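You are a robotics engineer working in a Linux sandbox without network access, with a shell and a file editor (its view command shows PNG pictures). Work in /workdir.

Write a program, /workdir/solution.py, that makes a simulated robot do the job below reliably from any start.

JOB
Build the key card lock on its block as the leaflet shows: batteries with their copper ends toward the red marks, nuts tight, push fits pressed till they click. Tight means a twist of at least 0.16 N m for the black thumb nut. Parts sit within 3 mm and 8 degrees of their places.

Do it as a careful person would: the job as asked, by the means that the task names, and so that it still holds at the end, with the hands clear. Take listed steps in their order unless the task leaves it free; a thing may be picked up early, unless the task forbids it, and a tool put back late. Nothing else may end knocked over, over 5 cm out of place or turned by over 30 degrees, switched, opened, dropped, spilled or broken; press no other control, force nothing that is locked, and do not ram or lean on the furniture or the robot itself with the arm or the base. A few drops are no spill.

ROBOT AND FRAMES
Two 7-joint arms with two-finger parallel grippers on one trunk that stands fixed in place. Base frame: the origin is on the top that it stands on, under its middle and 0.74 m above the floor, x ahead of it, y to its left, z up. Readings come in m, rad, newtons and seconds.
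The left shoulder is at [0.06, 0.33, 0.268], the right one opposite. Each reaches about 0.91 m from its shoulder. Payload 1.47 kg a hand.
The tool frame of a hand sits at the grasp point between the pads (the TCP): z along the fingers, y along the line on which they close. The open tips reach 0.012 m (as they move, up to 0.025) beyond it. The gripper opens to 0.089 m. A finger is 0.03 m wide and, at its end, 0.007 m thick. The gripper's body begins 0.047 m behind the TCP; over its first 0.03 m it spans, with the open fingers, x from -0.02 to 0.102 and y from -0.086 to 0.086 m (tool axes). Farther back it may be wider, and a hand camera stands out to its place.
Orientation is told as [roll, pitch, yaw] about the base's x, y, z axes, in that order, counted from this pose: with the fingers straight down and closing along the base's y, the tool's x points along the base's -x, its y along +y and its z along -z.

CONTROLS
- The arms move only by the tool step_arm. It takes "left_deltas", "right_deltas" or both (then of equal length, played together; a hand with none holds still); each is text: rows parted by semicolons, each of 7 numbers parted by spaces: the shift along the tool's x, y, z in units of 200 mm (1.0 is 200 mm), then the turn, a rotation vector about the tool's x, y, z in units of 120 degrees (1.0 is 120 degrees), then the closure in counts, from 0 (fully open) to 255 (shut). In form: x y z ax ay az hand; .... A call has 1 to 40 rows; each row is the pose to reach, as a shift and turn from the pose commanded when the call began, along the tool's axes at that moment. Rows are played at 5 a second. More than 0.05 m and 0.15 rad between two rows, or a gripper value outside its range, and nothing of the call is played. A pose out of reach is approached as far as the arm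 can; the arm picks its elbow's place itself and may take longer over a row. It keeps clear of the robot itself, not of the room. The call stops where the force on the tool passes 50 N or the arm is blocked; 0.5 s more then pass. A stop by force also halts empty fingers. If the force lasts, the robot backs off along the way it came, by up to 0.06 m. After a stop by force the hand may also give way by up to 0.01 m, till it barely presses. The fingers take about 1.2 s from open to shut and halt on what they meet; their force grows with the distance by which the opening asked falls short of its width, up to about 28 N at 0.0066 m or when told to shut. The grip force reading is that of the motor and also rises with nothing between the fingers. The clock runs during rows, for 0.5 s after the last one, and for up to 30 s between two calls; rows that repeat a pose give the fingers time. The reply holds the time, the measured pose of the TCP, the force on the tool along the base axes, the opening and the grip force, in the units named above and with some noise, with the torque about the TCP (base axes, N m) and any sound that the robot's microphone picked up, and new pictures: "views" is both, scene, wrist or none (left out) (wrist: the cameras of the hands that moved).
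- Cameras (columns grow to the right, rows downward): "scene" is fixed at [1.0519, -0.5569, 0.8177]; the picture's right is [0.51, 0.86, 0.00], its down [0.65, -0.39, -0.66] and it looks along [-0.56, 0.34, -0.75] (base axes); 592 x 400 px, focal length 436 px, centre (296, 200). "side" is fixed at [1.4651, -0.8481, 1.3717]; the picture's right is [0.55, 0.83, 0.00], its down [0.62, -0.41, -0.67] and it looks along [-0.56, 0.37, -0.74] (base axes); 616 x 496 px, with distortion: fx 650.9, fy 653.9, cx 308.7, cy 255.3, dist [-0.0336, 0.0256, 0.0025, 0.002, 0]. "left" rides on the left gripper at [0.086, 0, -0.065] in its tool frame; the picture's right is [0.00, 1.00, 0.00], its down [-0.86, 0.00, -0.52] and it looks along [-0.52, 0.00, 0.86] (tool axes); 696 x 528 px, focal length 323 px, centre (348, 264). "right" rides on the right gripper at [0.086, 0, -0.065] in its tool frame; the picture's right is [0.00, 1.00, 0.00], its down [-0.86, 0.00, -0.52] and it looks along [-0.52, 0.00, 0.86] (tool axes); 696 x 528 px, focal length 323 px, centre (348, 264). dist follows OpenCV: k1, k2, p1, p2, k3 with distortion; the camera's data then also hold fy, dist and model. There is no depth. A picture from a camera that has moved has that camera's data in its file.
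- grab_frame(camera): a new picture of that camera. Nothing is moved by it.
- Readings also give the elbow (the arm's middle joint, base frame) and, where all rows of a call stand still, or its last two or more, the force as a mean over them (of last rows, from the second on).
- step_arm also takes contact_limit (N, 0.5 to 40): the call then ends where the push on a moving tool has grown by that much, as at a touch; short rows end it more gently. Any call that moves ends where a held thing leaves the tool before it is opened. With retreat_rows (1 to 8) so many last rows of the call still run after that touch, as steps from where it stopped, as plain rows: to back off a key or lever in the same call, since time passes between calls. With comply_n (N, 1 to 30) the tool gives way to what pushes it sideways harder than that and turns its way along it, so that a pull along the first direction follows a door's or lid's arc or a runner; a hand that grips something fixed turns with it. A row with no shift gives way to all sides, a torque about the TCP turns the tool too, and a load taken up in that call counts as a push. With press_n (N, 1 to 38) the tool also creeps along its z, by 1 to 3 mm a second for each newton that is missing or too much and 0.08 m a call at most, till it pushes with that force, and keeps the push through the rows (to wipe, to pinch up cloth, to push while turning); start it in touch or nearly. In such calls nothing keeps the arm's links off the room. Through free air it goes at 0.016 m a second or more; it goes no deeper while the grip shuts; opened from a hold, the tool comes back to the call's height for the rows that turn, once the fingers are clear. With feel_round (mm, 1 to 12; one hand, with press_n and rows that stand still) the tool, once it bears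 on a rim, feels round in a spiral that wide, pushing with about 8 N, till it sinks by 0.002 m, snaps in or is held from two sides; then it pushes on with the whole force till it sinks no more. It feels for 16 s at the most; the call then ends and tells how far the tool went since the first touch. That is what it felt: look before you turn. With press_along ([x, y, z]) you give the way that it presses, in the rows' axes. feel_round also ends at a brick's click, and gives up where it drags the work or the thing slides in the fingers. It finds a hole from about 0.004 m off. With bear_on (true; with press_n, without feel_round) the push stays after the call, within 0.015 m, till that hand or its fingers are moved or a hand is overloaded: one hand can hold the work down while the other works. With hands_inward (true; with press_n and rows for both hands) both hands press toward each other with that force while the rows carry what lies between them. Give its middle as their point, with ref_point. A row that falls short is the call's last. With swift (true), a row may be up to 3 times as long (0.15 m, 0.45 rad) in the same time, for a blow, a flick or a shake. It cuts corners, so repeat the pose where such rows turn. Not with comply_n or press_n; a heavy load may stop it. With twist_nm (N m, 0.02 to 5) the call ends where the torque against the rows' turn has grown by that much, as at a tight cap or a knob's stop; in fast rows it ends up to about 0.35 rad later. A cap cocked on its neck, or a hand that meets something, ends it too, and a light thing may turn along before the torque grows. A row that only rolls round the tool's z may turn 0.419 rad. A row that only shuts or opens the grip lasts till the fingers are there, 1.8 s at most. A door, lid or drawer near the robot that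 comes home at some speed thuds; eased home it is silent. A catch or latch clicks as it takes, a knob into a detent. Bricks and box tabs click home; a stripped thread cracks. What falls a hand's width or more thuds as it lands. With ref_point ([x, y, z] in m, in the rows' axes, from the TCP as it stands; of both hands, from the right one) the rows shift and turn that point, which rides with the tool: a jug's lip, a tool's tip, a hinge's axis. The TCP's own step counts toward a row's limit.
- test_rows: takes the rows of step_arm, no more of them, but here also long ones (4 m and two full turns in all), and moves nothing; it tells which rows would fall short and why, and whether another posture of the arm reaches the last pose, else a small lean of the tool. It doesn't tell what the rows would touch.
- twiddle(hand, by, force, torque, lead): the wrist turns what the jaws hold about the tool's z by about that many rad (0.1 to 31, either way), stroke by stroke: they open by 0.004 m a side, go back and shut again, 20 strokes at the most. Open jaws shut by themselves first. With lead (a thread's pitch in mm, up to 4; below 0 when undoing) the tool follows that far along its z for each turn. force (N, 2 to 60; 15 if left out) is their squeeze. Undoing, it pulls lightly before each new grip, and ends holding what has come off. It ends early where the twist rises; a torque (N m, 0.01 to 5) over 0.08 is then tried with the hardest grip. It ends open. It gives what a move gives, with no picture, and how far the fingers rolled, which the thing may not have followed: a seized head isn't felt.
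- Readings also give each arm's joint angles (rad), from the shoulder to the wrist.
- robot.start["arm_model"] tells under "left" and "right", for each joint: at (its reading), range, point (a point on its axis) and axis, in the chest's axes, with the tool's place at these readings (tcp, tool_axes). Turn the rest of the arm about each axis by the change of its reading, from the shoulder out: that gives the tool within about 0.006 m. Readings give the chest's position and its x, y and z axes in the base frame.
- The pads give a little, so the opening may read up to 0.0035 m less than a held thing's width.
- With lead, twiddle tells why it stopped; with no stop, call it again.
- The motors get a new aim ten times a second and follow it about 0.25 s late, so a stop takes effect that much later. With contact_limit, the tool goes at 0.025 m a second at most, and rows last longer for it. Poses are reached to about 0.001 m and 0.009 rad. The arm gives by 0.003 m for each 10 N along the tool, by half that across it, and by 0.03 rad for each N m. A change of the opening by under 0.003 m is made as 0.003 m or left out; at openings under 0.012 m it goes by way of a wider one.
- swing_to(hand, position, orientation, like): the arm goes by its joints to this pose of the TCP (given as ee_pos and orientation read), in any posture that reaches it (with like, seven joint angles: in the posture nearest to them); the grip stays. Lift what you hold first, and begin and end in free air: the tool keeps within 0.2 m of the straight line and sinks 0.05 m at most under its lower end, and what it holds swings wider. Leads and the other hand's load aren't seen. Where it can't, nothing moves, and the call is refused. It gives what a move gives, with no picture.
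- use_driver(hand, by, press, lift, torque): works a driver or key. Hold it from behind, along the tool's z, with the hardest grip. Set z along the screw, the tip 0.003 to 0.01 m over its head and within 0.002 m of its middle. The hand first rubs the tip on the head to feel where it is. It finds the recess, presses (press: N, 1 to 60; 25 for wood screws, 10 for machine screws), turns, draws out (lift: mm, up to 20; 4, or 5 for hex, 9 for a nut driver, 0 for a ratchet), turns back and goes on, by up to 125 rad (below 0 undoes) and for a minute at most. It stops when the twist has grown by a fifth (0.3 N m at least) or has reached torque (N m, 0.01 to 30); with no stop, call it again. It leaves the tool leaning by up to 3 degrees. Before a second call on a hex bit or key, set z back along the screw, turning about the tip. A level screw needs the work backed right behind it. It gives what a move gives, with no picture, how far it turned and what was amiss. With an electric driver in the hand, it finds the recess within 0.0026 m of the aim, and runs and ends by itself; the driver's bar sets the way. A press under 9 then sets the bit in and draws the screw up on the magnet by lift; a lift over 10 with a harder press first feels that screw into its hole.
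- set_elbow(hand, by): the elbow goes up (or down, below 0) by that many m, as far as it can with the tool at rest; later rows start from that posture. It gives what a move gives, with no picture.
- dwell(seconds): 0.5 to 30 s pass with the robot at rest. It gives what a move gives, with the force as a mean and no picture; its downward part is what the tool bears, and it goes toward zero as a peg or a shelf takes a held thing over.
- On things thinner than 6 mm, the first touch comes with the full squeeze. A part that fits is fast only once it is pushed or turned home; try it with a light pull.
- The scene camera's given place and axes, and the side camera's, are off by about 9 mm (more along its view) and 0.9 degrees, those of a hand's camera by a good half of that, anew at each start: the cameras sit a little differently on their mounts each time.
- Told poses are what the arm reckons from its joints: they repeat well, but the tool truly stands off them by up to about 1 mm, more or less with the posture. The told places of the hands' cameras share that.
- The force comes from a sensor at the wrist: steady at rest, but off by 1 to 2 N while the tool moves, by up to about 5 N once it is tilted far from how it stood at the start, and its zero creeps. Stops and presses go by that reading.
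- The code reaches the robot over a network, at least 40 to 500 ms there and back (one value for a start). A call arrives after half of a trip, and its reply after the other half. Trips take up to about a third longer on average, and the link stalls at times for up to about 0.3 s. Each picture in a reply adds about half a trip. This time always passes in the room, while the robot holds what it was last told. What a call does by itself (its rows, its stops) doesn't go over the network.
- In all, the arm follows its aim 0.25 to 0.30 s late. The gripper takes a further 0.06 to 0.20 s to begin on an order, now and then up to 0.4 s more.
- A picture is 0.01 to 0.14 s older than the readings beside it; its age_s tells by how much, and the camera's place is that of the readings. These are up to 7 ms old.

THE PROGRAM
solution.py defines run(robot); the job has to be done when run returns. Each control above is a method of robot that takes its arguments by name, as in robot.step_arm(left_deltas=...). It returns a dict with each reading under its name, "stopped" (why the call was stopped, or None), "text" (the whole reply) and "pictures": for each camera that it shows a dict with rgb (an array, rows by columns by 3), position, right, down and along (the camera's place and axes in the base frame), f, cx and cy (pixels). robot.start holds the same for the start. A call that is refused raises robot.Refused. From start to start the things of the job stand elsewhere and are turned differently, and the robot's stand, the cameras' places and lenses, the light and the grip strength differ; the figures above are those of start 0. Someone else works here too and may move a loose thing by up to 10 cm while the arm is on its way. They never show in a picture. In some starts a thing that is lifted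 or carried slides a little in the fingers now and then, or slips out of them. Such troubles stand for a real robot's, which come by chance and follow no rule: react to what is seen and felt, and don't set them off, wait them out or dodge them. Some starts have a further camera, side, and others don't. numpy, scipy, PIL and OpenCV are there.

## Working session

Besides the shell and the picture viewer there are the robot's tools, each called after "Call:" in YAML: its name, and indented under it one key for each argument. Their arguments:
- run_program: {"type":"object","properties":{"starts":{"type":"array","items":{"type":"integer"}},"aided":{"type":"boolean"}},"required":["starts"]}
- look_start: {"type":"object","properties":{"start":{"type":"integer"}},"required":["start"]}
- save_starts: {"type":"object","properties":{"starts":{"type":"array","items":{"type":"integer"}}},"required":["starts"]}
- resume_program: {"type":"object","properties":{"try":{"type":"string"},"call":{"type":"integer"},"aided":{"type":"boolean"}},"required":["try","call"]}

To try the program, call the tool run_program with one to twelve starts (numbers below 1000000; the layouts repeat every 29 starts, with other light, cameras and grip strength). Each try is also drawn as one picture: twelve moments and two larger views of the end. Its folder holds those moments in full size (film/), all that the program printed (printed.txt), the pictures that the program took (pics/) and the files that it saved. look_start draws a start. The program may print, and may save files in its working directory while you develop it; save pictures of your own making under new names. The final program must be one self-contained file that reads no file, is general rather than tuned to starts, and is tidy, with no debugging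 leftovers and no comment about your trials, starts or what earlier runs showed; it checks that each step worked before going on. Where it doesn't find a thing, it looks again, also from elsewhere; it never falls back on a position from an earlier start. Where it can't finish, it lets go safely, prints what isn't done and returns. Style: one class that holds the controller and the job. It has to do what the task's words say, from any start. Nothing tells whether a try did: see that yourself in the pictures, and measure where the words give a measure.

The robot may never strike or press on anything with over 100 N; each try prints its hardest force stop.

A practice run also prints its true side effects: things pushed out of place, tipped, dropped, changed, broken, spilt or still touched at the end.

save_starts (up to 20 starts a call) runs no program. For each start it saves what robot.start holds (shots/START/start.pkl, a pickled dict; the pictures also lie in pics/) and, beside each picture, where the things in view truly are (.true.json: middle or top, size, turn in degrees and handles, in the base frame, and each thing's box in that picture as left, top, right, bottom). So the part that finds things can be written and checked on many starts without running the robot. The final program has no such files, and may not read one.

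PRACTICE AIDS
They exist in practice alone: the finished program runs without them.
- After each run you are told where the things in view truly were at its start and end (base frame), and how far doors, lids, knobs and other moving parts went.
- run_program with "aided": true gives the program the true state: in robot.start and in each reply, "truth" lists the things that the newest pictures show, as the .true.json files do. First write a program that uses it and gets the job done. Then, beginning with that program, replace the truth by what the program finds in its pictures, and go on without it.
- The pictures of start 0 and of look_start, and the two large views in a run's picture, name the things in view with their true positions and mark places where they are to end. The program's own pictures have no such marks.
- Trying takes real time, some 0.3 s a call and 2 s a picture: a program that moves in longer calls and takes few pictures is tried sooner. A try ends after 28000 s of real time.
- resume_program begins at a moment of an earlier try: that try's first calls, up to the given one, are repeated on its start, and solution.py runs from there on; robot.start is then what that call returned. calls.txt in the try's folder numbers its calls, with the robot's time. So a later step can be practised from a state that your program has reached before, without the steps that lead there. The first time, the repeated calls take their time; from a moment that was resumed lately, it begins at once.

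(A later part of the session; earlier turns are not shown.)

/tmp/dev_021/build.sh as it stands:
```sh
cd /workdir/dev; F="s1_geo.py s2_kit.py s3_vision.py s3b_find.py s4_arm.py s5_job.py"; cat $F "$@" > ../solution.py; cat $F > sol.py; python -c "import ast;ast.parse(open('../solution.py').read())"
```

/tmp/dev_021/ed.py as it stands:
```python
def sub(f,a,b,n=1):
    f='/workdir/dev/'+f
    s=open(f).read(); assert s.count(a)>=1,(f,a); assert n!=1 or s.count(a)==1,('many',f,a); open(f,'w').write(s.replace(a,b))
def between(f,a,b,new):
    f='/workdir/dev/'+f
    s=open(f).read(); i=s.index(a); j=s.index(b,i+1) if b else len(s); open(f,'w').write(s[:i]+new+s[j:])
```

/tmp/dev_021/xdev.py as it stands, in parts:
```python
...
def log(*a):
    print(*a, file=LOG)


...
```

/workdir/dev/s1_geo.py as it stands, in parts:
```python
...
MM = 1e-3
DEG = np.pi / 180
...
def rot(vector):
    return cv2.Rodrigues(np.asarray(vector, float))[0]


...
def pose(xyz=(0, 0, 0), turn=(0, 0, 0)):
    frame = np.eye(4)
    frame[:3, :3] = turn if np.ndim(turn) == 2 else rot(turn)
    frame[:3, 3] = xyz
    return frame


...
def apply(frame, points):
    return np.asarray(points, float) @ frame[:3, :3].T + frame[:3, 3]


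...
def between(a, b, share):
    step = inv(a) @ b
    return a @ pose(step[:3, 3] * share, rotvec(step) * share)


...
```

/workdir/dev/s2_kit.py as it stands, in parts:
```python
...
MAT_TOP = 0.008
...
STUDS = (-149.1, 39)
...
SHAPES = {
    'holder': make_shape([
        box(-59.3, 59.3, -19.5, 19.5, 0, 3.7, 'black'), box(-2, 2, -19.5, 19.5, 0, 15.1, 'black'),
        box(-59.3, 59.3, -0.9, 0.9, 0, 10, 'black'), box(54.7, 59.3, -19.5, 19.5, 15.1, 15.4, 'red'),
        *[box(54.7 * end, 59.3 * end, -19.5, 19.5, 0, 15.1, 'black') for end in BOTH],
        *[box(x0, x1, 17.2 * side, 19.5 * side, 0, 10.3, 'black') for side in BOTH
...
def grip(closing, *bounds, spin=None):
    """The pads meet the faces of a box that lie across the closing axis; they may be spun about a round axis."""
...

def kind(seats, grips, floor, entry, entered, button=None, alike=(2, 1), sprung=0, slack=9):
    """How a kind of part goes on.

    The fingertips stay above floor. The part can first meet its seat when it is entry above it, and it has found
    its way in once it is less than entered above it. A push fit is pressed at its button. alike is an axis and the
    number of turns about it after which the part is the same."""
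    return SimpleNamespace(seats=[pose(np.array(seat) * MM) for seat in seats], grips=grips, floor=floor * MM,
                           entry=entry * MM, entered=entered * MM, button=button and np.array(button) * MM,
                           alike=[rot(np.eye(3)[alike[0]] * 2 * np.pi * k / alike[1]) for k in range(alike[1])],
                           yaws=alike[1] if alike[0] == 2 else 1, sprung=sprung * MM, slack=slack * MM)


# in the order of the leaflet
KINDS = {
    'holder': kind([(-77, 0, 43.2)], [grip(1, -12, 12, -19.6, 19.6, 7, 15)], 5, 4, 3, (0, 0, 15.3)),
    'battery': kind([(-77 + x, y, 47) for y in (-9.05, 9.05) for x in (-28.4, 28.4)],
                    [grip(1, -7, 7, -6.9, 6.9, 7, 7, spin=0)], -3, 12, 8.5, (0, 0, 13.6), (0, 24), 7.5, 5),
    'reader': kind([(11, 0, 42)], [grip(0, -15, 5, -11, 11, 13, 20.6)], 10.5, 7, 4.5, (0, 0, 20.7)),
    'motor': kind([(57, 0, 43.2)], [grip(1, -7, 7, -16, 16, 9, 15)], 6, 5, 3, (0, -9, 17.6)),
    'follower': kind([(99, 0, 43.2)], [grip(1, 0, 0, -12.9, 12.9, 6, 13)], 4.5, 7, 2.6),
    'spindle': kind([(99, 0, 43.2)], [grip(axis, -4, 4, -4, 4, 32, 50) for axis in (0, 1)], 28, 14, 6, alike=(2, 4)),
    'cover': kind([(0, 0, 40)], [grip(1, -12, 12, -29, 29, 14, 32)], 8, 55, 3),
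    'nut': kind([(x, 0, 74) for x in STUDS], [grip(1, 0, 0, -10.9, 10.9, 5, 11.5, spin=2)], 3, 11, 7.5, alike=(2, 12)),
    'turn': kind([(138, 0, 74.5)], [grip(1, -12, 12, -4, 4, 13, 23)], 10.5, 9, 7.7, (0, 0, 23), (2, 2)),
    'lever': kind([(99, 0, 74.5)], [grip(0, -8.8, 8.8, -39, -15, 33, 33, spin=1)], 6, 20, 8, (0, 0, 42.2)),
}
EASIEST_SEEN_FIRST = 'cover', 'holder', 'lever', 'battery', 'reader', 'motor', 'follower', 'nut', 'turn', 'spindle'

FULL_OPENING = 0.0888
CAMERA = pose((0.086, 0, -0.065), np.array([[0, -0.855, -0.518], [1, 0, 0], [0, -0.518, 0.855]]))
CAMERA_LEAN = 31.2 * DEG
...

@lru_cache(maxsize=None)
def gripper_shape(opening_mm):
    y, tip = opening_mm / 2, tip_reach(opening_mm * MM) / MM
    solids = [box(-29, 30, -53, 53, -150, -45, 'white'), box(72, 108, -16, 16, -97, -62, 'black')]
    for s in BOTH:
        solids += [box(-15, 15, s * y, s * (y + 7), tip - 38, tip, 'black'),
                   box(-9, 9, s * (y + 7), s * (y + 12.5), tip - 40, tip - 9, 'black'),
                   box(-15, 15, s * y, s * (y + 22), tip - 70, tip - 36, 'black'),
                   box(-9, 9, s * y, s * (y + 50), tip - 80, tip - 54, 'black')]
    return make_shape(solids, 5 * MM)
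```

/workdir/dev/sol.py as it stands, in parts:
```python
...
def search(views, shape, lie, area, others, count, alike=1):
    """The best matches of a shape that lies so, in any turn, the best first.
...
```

```bash
cd /workdir; sed -n 70,128p dev/s4_arm.py; for s in 22 7 20; do grep -h "twiddle\]" runs/021_start$s/dev.txt | sed 's/  */ /g' | cut -c1-330 | head -4; echo; done; grep -A12 "^#### \(388\|389\|390\) " runs/021_start22/log.txt | grep "####\|left_ee\|left_ori\|left_gr\|time_s\|left_force" | cut -c1-130
```

```text
    tool, points, _ = forward(arm, joints)
    chain = [*points[[1, 3, 5, 6]], apply(tool, (0, 0, -0.16))]
    return np.vstack([np.linspace(a, b, 10) for a, b in zip(chain, chain[1:])])[5:]


def pointing(yaw, lean=0.0):
    """The tool's axes when it points down and then leans toward its camera."""
    return rot((0, 0, yaw)) @ DOWN @ rot((0, lean, 0))


def line(start, end, step=0.035, turn=0.12):
    distance, angle = gap(start, end)
    count = max(1, int(np.ceil(max(distance / step, angle / turn))))
    return [between(start, end, k / count) for k in range(1, count + 1)]


def way_up(tool):
    """The most upward direction in which the fingers can leave a thing that lies between them."""
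    up = np.array([0, 0, 1]) - tool[2, 1] * tool[:3, 1]
    return up / np.linalg.norm(up)


def grasp_axes(grip):
    """The ways in which the tool may be turned in a grip, in the part's frame."""
    if grip.spin is None:
        across, closings = np.roll(grip.closing, 1), [grip.closing, -grip.closing]
    else:
        across, closings = grip.spin, [rot(grip.spin * angle) @ grip.closing for angle in np.arange(0, 360, 15) * DEG]
    return [np.array([across, closing, np.cross(across, closing)]).T @ rot((0, angle, 0))
            for closing in closings for angle in np.arange(0, 360, 7.5) * DEG]


def best_hold(grip, axes, floors):
    """The tool's pose on a part that gives the pads the best hold above the floors, and how good that hold is.

    Each floor is the part's pose and the height that the fingertips have to keep there."""
    aside, depth = (grid.reshape(-1, 1) * MM for grid in np.meshgrid(np.arange(-12, 13), np.arange(0, 30, 0.25)))
    tips, patch = grip.centre + aside * axes[:, 0] + depth * axes[:, 2], grip.patch @ axes
    inside = np.minimum(0.015 - np.abs(patch[:, 0] - aside), depth - patch[:, 2])
    quality = np.clip(inside / 0.003, 0, 1).mean(1)
    for frame, height in floors:
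        dip = np.abs(frame[2, :3] @ axes[:, :2]) @ (0.015, grip.width / 2 + 0.012)
        quality[apply(frame, tips)[:, 2] - dip < height] = 0
    best = np.argmax(quality - 8 * np.abs(aside[:, 0]) - 2 * np.abs(depth[:, 0] - 0.009))
    return pose(tips[best] - axes[:, 2] * tip_reach(grip.width), axes), quality[best]


def squeezed(grip, in_hand):
    """A part's pose in the hand once the fingers have centred it and turned it flat against the pads."""
    if grip.spin is None:
        closing = in_hand[:3, :3] @ grip.closing
        turn = np.cross(closing, (0, np.sign(closing[1]), 0))
    else:
        axis = in_hand[:3, :3] @ grip.spin
        turn = np.cross(axis, axis * (1, 0, 1))
    centre = apply(in_hand, grip.centre)
    return pose(centre * (1, 0, 1), turn) @ pose(-centre) @ in_hand


 [386 twiddle] fingers rolled: 16.755 | strokes: 6
 [387 twiddle] fingers rolled: 15.882 | strokes: 6
 [388 twiddle] fingers rolled: 1.082 | strokes: 2 | stopped: the grip shut on nothing
 [694 twiddle] fingers rolled: 16.406 | strokes: 6

 [649 twiddle] fingers rolled: 16.232 | strokes: 6
 [650 twiddle] fingers rolled: 4.503 | strokes: 3 | stopped: it has come off its thread and is still held
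 [968 twiddle] fingers rolled: 16.057 | strokes: 6
 [969 twiddle] fingers rolled: 16.232 | strokes: 6

 [393 twiddle] fingers rolled: 16.755 | strokes: 6
 [394 twiddle] fingers rolled: 15.708 | strokes: 6
 [395 twiddle] fingers rolled: 5.777 | strokes: 5 | stopped: the twist at the wrist rose to the torque asked for
 [418 twiddle] fingers rolled: 16.057 | strokes: 6

#### 388 twiddle {'hand': 'left', 'by': 31, 'force': 20, 'torque': 0.25, 'lead': 0.8}
time_s: 737.3
left_ee_pos: [0.6141, 0.0424, 0.1207]
left_orientation: [-0.012, 0.003, 1.503]
left_force: [-0.1, -0.2, 0.9]
left_gripper_width: 0.0
left_grip_force: 22.0
#### 389 step_arm {'left_deltas': '0.000000 0.000000 0.000000 0.000000 0.000000 0.000000 229; 0.000000 0.000000 0.000000 0.000000 
time_s: 738.7
left_ee_pos: [0.6144, 0.0425, 0.1216]
left_orientation: [-0.012, 0.004, 1.505]
left_force: [1.2, 0.0, 1.7]
left_gripper_width: 0.0095
left_grip_force: 0.1
#### 390 step_arm {'left_deltas': '0.000167 -0.000000 -0.041666 0.000000 0.000000 0.000000 229; 0.000333 -0.000000 -0.083333 0.000
time_s: 740.3
left_ee_pos: [0.614, 0.0422, 0.1462]
left_orientation: [-0.012, 0.003, 1.502]
left_force: [0.2, 0.0, 0.0]
left_gripper_width: 0.0101
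left_grip_force: 0.1
```

```bash
cd /workdir; cat > /tmp/n1.py <<'E'
import re,glob,numpy as np
for d in sorted(glob.glob('/workdir/runs/021_start*')):
    B=open(d+'/log.txt').read().split('#### ')[1:]
    for i,b in enumerate(B):
        if ' twiddle ' in b[:20]:
            h=re.search("'hand': '(\w+)",b).group(1)
            g=lambda t,k: np.array(eval(re.search(h+'_'+k+': (.*)',t).group(1)))
            if ' twiddle ' not in B[i-1][:20]:
                p0=g(B[i-1],'ee_pos'); print('\n',d[-8:],'z0 %.1f w %.1f'%(p0[2]*1e3,g(B[i-1],'gripper_width')*1e3),'rp',(g(B[i-1],'orientation')[:2]*57.3).round(1),end=': ')
            s=re.search('stopped: (.{18})',b)
            print(re.search('rolled: (.*)',b).group(1),((g(b,'ee_pos')-p0)*1e3).round(1),'w%.0f'%(g(b,'gripper_width')*1e3),s.group(1) if s else '',end=' | ')
E
python /tmp/n1.py | sed 's/  */ /g'
```

```text
 1_start1 z0 115.3 w 22.1 rp [ 0.2 -0.2]: 16.232 [ 0.2 -0.8 -1.8] w33 | 15.708 [ 0.2 -0.9 -4.2] w33 | 5.76 [ 0.3 -0.8 -5.4] w34 the twist at the w | 
 1_start1 z0 115.7 w 22.1 rp [ 0. -0.2]: 16.057 [-0.1 -0.8 -2.6] w33 | 15.882 [-0.1 -0.9 -5.2] w33 | 6.091 [-0.6 -1.2 -6.1] w34 the twist at the w | 
 1_start2 z0 116.1 w 21.8 rp [-0.2 0. ]: 16.232 [-0.2 -1.1 -3. ] w32 | 15.708 [-1.2 -1.2 -4.8] w32 | 5.515 [-0.1 -1.2 -5.9] w32 the twist at the w | 
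 1_start2 z0 115.4 w 22.1 rp [-0.1 -0.7]: 16.232 [-0.4 -0.5 -0.8] w34 | 16.057 [-0.1 0.5 -1.9] w34 | 5.306 [-0.5 0.1 -2.9] w32 the twist at the w | 
 _start20 z0 115.3 w 21.6 rp [-0.1 0. ]: 16.755 [ 0. -0.9 -2.3] w33 | 15.708 [-0.4 -0.8 -4. ] w32 | 5.777 [-0.3 -0.6 -5.2] w32 the twist at the w | 
 _start20 z0 115.1 w 21.6 rp [ 0. -0.1]: 16.057 [ 0.5 0.2 -2.9] w34 | 15.708 [-0.4 -0.5 -4.9] w32 | 5.533 [ 0.3 -0.2 -6.9] w32 the twist at the w | 
 _start22 z0 115.1 w 22.0 rp [0.2 0.1]: 16.755 [0. 0. 1.1] w34 | 15.882 [-0.6 0.6 1.8] w34 | 1.082 [-1.4 0.8 5.6] w0 the grip shut on n | 
 _start22 z0 114.9 w 21.6 rp [ 0. -0.2]: 16.406 [-0.7 -0.7 -1.9] w33 | 15.708 [-1.3 -0.4 -2.7] w34 | 5.637 [-1.1 -0.3 -3.9] w32 the twist at the w | 
 _start24 z0 115.3 w 21.6 rp [-0.4 0.2]: 15.882 [ 0. -0.3 -2.3] w33 | 15.882 [-0.1 -0.6 -5.5] w33 | 5.76 [-0.5 -0.8 -6.4] w32 the twist at the w | 
 _start24 z0 115.5 w 21.6 rp [ 0.2 -0.3]: 16.232 [ 0.2 -0.4 -1.3] w32 | 16.057 [-0.4 -0.6 -3.8] w32 | 5.76 [-0.5 -1.1 -4.1] w32 the twist at the w | 
 _start26 z0 115.0 w 21.6 rp [-0.1 0. ]: 16.057 [-0.2 -0.8 -2.8] w32 | 15.708 [-0.5 -1. -6. ] w32 | 5.777 [-0.2 -1.2 -6.5] w32 the twist at the w | 
 _start26 z0 115.4 w 22.1 rp [ 0. -0.5]: 16.581 [-0.8 -0.6 -2.3] w34 | 15.708 [-0.7 -0.4 -4.9] w34 | 5.777 [-0.8 -0.6 -6.5] w32 the twist at the w | 
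 1_start4 z0 115.3 w 22.0 rp [-0.1 -0.3]: 16.057 [ 0. -1. -2.4] w33 | 15.708 [-0.4 -0.4 -3.3] w33 | 6.318 [-0.3 -0.9 -4.3] w34 the twist at the w | 
 1_start4 z0 115.2 w 21.6 rp [0.1 0.2]: 16.581 [-0.1 -1. -3.2] w33 | 15.708 [ 0.6 -0.9 -4.8] w33 | 5.498 [-0.4 0.4 -6.1] w34 the twist at the w | 
 1_start5 z0 115.1 w 21.6 rp [ 0.4 -0.2]: 20.42 [-0.5 1.4 -2.8] w32 | 15.708 [ 0.2 0.8 -4.6] w32 | 1.466 [ 0.1 0.4 -5. ] w32 the twist at the w | 
 1_start5 z0 115.5 w 21.6 rp [-0.2 0.4]: 16.057 [ 0.1 -0.6 -2.5] w34 | 15.882 [ 0.7 0.1 -5.4] w32 | 5.742 [ 0.3 -0.5 -6.6] w32 the twist at the w | 
 1_start7 z0 115.5 w 21.6 rp [0.3 0. ]: 16.232 [-0.2 -0.4 -1.3] w32 | 4.503 [-0.6 -0.3 -1.6] w22 it has come off it | 
 1_start7 z0 115.6 w 21.6 rp [-0.3 0. ]: 16.057 [ 0.2 -0.3 -2. ] w33 | 16.232 [ 0.8 -0.4 -3.2] w34 | 0.454 [ 1. -0.9 -3.5] w22 it has come off it | 
 1_start9 z0 115.7 w 22.0 rp [ 0.1 -0.3]: 21.118 [ 0.2 1.4 -3.3] w33 | 15.882 [ 0.2 1.2 -6.4] w33 | 3.787 [-0.5 1. -6.7] w34 the twist at the w | 
 1_start9 z0 115.2 w 21.6 rp [ 0.1 -0.1]: 16.232 [-0.9 -0.4 -1.1] w32 | 15.708 [-1.5 -0.3 -2.8] w32 | 5.76 [-0.9 -0.2 -4.5] w32 the twist at the w | /tmp/n1.py:6: SyntaxWarning: invalid escape sequence '\w'
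  h=re.search("'hand': '(\w+)",b).group(1)
```

```bash
cd /workdir; sed -n 1,20p dev/s1_geo.py; grep -n "^def " dev/s1_geo.py dev/s4_arm.py | cut -d: -f3; sed -n '/^def make_shape/,/^def /p;/^def distances/,$p' dev/s1_geo.py; sed -n '/^def posture/,/^def link_points/p' dev/s4_arm.py
```

```text
"""Builds the key card lock on its test block.

Every thing of the kit is known by its shape, made of boxes and cylinders. The shapes are matched to the
pictures, first by their colours to find them and then by their edges to measure them. The hand cameras are
calibrated on the block. Lengths are in metres, except in the tables of shapes, which are in millimetres.
"""
from functools import lru_cache
from itertools import product
from types import SimpleNamespace

import cv2
import numpy as np
from scipy.spatial.transform import Rotation

MM = 1e-3
DEG = np.pi / 180
DOWN = np.diag([-1.0, 1.0, -1.0])


# ---------------------------------------------------------------- frames
def rot(vector)
def rotvec(matrix)
def pose(xyz=(0, 0, 0), turn=(0, 0, 0))
def flat(x, y, z, yaw=0.0)
def inv(frame)
def apply(frame, points)
def raised(frame, by)
def yaw_of(frame)
def slant(direction)
def wrap(angle)
def gap(a, b)
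def between(a, b, share)
def box(x0, x1, y0, y1, z0, z1, paint, weight=1.0)
def cylinder(axis, u, v, radius, start, end, paint, weight=1.0)
def rim(x0, x1, y, wall, z0, z1, paint, weight=1.0)
def make_shape(solids, spacing=1.2 * MM)
def spread(count)
def edge_points(shape, eye)
def cast(shape, eye, rays)
def distances(scene, points, beyond=0.08)
def outline(scene)
def riding(load, tool)
def clearance(scene, other)
def make_arm(start, hand)
def forward(arm, joints)
def posture(arm, tool)
def within_reach(arm, tool)
def strain(arm, joints)
def link_points(arm, joints)
def pointing(yaw, lean=0.0)
def line(start, end, step=0.035, turn=0.12)
def way_up(tool)
def grasp_axes(grip)
def best_hold(grip, axes, floors)
def squeezed(grip, in_hand)
def make_shape(solids, spacing=1.2 * MM):
    """A rigid thing, with points spread along the sharp edges of its solids."""
    low, high, axis, paint, weight = (np.array(column) for column in zip(*solids))
    mid, half, centre = (low + high) / 2, (high - low) / 2, (low.min(0) + high.max(0)) / 2
    counts = np.maximum(2, np.round(2 * half / spacing)).astype(int)
    points, tangents, owner, unit = [np.zeros((0, 3))], [np.zeros((0, 3))], [], np.eye(3)
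    for k in np.flatnonzero(weight > 0):
        for a in (range(3) if axis[k] < 0 else [axis[k]]):
            b, c = (a + 1) % 3, (a + 2) % 3
            if axis[k] < 0:
                run = spread(counts[k, a]) * half[k, a] * unit[a]
                lines = [(run + sb * half[k, b] * unit[b] + sc * half[k, c] * unit[c], np.tile(unit[a], (len(run), 1)))
                         for sb in (-1, 1) for sc in (-1, 1)]
            else:
                angle = np.pi * spread(3 * counts[k, b] + 4)
                ring = half[k, b] * (np.cos(angle) * unit[b] + np.sin(angle) * unit[c])
                lines = [(ring + side * half[k, a] * unit[a], np.cos(angle) * unit[c] - np.sin(angle) * unit[b])
                         for side in (-1, 1)]
            for line, tangent in lines:
                points.append(mid[k] + line)
                tangents.append(tangent)
                owner += [k] * len(line)
    points, signs = np.vstack(points), np.array(list(product((-1, 1), repeat=3)))
    corners = (mid[axis < 0, None] + half[axis < 0, None] * signs).reshape(-1, 3)
    return SimpleNamespace(solids=solids, mid=mid, half=half, axis=axis, paint=paint, weight=weight, counts=counts,
                           low=low.min(0), high=high.max(0), centre=centre, radius=np.linalg.norm(high.max(0) - centre),
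                           points=points, tangents=np.vstack(tangents), owner=np.array(owner, int),
                           outline=np.vstack([corners, points[::len(points) // 250 + 1]]))


def spread(count):
def distances(scene, points, beyond=0.08):
    """Signed distance of each point from the nearest thing of a scene, a list of (shape, pose)."""
    least = np.full(len(points), beyond)
    for shape, frame in scene:
        local = apply(inv(frame), points)
        near = np.flatnonzero((np.maximum(shape.low - local, local - shape.high) < beyond).all(1))
        offset = np.abs(local[near, None] - shape.mid)
        out = offset - shape.half
        for k in np.flatnonzero(shape.axis >= 0):
            b, c = (shape.axis[k] + 1) % 3, (shape.axis[k] + 2) % 3
            out[:, k, b], out[:, k, c] = np.hypot(offset[:, k, b], offset[:, k, c]) - shape.half[k, b], -1
        signed = np.linalg.norm(np.maximum(out, 0), axis=2) + np.minimum(out.max(2), 0)
        least[near] = np.minimum(least[near], signed.min(1))
    return least


def outline(scene):
    return np.vstack([apply(frame, shape.outline) for shape, frame in scene])


def riding(load, tool):
    return [(shape, tool @ frame) for shape, frame in load]


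def clearance(scene, other):
    return min(distances(scene, outline(other)).min(), distances(other, outline(scene)).min())


def posture(arm, tool):
    """Joint angles for this pose of the tool with the elbow straight up, or None if it is out of reach."""
    out = tool[:3, 3] - 0.247 * tool[:3, 2] - arm.points[0]
    if np.linalg.norm(out) > 0.79:
        return None
    joints = np.array([np.arctan2(out[1], out[0]) * arm.axes[0, 2], 0.3, 0, 1.7, 0, 1.1, 0])
    here, _, axes = forward(arm, joints)
    joints[6] = np.arctan2(np.cross(here[:3, 0], tool[:3, 0]) @ axes[6], here[:3, 0] @ tool[:3, 0])
    for _ in range(25):
        here, points, axes = forward(arm, joints)
        error = np.r_[tool[:3, 3] - here[:3, 3], 0.3 * rotvec(tool @ inv(here))]
        if np.linalg.norm(error) < 0.1 * MM:
            joints[6] = wrap(joints[6])
            return joints
        slopes = np.vstack([np.cross(axes, here[:3, 3] - points).T, 0.3 * axes.T]) * (1, 1, 0, 1, 1, 1, 1)
        step = slopes.T @ np.linalg.solve(slopes @ slopes.T + 1e-5 * np.eye(6), error)
        joints = joints + step * min(1.0, 0.5 / np.abs(step).max())
        joints[3] = max(joints[3], STRETCHED + 0.05)
    return None


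def within_reach(arm, tool):
    """This pose, drawn toward the shoulder as far as it has to be."""
    for share in np.arange(0, 0.5, 0.015):
        nearer = pose(share * (arm.points[0] - tool[:3, 3]) * (1, 1, 0)) @ tool
        if posture(arm, nearer) is not None:
            return nearer
    raise RuntimeError('a place is out of reach')


def strain(arm, joints):
    """How awkward a posture is: 0 if it is easy, infinite if a joint is at its end.

    The last joint is never quite at its end, since the arm can swing its elbow aside to help it."""
    if joints is None:
        return np.inf
    room = np.minimum(joints - arm.limits[:, 0], arm.limits[:, 1] - joints)
    if room[:6].min() < 0.12:
        return np.inf
    stretch, straight_wrist = max(0.0, 0.45 / (joints[3] - STRETCHED) - 0.7), max(0.0, 0.3 - abs(joints[5]))
    return stretch + straight_wrist + max(0.0, 0.6 - room.min()) + 8 * max(0.0, 0.15 - room[6])


def link_points(arm, joints):
```

```bash
cd /workdir; cp -r dev /tmp/dev_022; cat > /tmp/e1.py <<'E'
exec(open('/workdir/dev/ed.py').read())
sub('s1_geo.py','from scipy.spatial.transform','from scipy.spatial import ConvexHull\nfrom scipy.spatial.transform')
between('s2_kit.py','def kind(','EASIEST_SEEN','''def kind(seats, grips, floor, entry, entered, button=None, alike=(2, 1), sprung=0, slack=9):
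    """How a kind of part goes on.

    The fingertips stay above floor. The part can first meet its seat when it is entry above it, and it has found
    its way in once it is less than entered above it. A push fit is pressed at its button, and springs may hold it
    up by sprung till then. alike is an axis and the number of turns about it after which the part is the same.
    To let go of it, the fingers open by slack."""
    return SimpleNamespace(seats=[pose(np.array(seat) * MM) for seat in seats], grips=grips, floor=floor * MM,
                           entry=entry * MM, entered=entered * MM, button=button and np.array(button) * MM,
                           alike=[rot(np.eye(3)[alike[0]] * 2 * np.pi * k / alike[1]) for k in range(alike[1])],
                           yaws=alike[1] if alike[0] == 2 else 1, sprung=sprung * MM, slack=slack * MM)


# in the order of the leaflet
KINDS = {
    'holder': kind([(-77, 0, 43.2)], [grip(1, -12, 12, -19.6, 19.6, 7, 15)], 5, 4, 2.4, (0, 0, 15.1)),
    'battery': kind([(-77 + x, y, 47) for y in (-9.05, 9.05) for x in (-28.4, 28.4)],
                    [grip(1, -7, 7, -6.9, 6.9, 7, 7, spin=0)], -3, 12, 8.5, (0, 0, 13.6), (0, 24), 7.5, 5),
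    'reader': kind([(11, 0, 42)], [grip(1, 4, 18, -20.9, 20.9, 7, 9.8)], 3.8, 8, 6.2, (0, 0, 20.6)),
    'motor': kind([(57, 0, 43.2)], [grip(1, -7, 7, -16, 16, 9, 15)], 6, 5, 1.9, (0, -9, 17.5)),
    'follower': kind([(99, 0, 43.2)], [grip(1, 0, 0, -12.9, 12.9, 6, 13)], 4.5, 7, 1),
    'spindle': kind([(99, 0, 43.2)], [grip(axis, -4, 4, -4, 4, 32, 50) for axis in (0, 1)], 28, 14, 4, alike=(2, 4)),
    'cover': kind([(0, 0, 40)], [grip(1, -12, 12, -29, 29, 14, 32)], 8, 55, 1.2),
    'nut': kind([(x, 0, 74) for x in STUDS], [grip(1, 0, 0, -10.9, 10.9, 5, 11.5, spin=2)], 3.5, 11, 6.5, alike=(2, 12)),
    'turn': kind([(138, 0, 74.5)], [grip(1, -12, 12, -4, 4, 13, 23)], 10.5, 9, 5, (0, 0, 22.5), (2, 2)),
    'lever': kind([(99, 0, 74.5)], [grip(0, -8.8, 8.8, -39, -15, 33, 33, spin=1)], 6, 20, 8, (0, 0, 42.3)),
}
''')
sub('s2_kit.py','''FULL_OPENING = 0.0888
''','''

@lru_cache(maxsize=None)
def lies(name):
    """The poses in which a part can come to rest on the bare mat, the most upright first."""
    shape, found = SHAPES[name], []
    middle = np.average(shape.mid, axis=0, weights=shape.half.prod(1))
    faces = ConvexHull(np.vstack([shape.outline, shape.points]) - middle).equations
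    for *up, height in sorted(-faces, key=lambda face: face[3] - MM * face[2]):
        stable = (faces @ (*-height * np.array(up), 1)).max() < 1e-6
        new = all(lie[2, :3] @ turn @ up < np.cos(15 * DEG) for lie in found for turn in KINDS[name].alike)
        if stable and new and (height < -1.6 * faces[:, 3].max() or up[2] > 0.9):
            turn = Rotation.align_vectors([(0, 0, 1)], [up])[0].as_matrix()
            found.append(pose((0, 0, MAT_TOP + height), turn) @ pose(-middle))
    return sorted(found, key=lambda lie: -lie[2, 2])


FULL_OPENING = 0.0888
''')
E
python /tmp/e1.py; sed -i '/^EASIEST_SEEN/{n;d}' dev/s2_kit.py; sh dev/build.sh; cat > /tmp/t.py <<'E'
exec(open('/workdir/dev/data.py').read())
import scipy; print(scipy.__version__)
for n in KINDS: print(n,[ (l[2,:3].round(2).tolist(), round((apply(l,SHAPES[n].centre)[2]-MAT_TOP)/MM,1)) for l in lies(n)])
E
python /tmp/t.py | sed 's/np.float64//g'; sed -n '/^def pose/,/^def flat/p' dev/s1_geo.py
```

```text
1.16.1
holder [([0.0, 0.0, 1.0], (7.7))]
battery [([0.0, 0.04, 1.0], (6.8))]
reader [([0.23, 0.0, 0.97], (7.1)), ([-0.63, 0.0, -0.78], (10.1)), ([0.0, 0.0, -1.0], (9.3))]
motor [([0.0, 0.0, 1.0], (8.8)), ([-1.0, -0.0, 0.0], (7.9)), ([1.0, -0.0, -0.0], (7.9)), ([0.0, -0.14, -0.99], (8.1))]
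follower [([0.0, 0.0, 1.0], (6.5)), ([0.0, 0.0, -1.0], (6.5))]
spindle [([0.0, 0.0, 1.0], (25.0)), ([0.2, 0.98, 0.0], (8.3)), ([0.99, 0.14, 0.0], (8.3)), ([0.46, -0.89, 0.0], (8.3)), ([-0.58, -0.82, 0.0], (8.3))]
cover [([0.0, 0.0, 1.0], (17.3)), ([-0.0, 0.0, -1.0], (17.2))]
nut [([0.0, 0.0, 1.0], (6.8)), ([0.0, 0.0, -1.0], (6.8))]
turn [([0.0, 0.0, 1.0], (11.2)), ([0.0, -0.82, -0.58], (9.1))]
lever [([0.0, 0.24, 0.97], (11.8)), ([-1.0, 0.02, -0.08], (10.9)), ([1.0, 0.02, -0.08], (10.9)), ([-0.0, 0.0, -1.0], (21.0))]
def pose(xyz=(0, 0, 0), turn=(0, 0, 0)):
    frame = np.eye(4)
    frame[:3, :3] = turn if np.ndim(turn) == 2 else rot(turn)
    frame[:3, 3] = xyz
    return frame


def flat(x, y, z, yaw=0.0):
```

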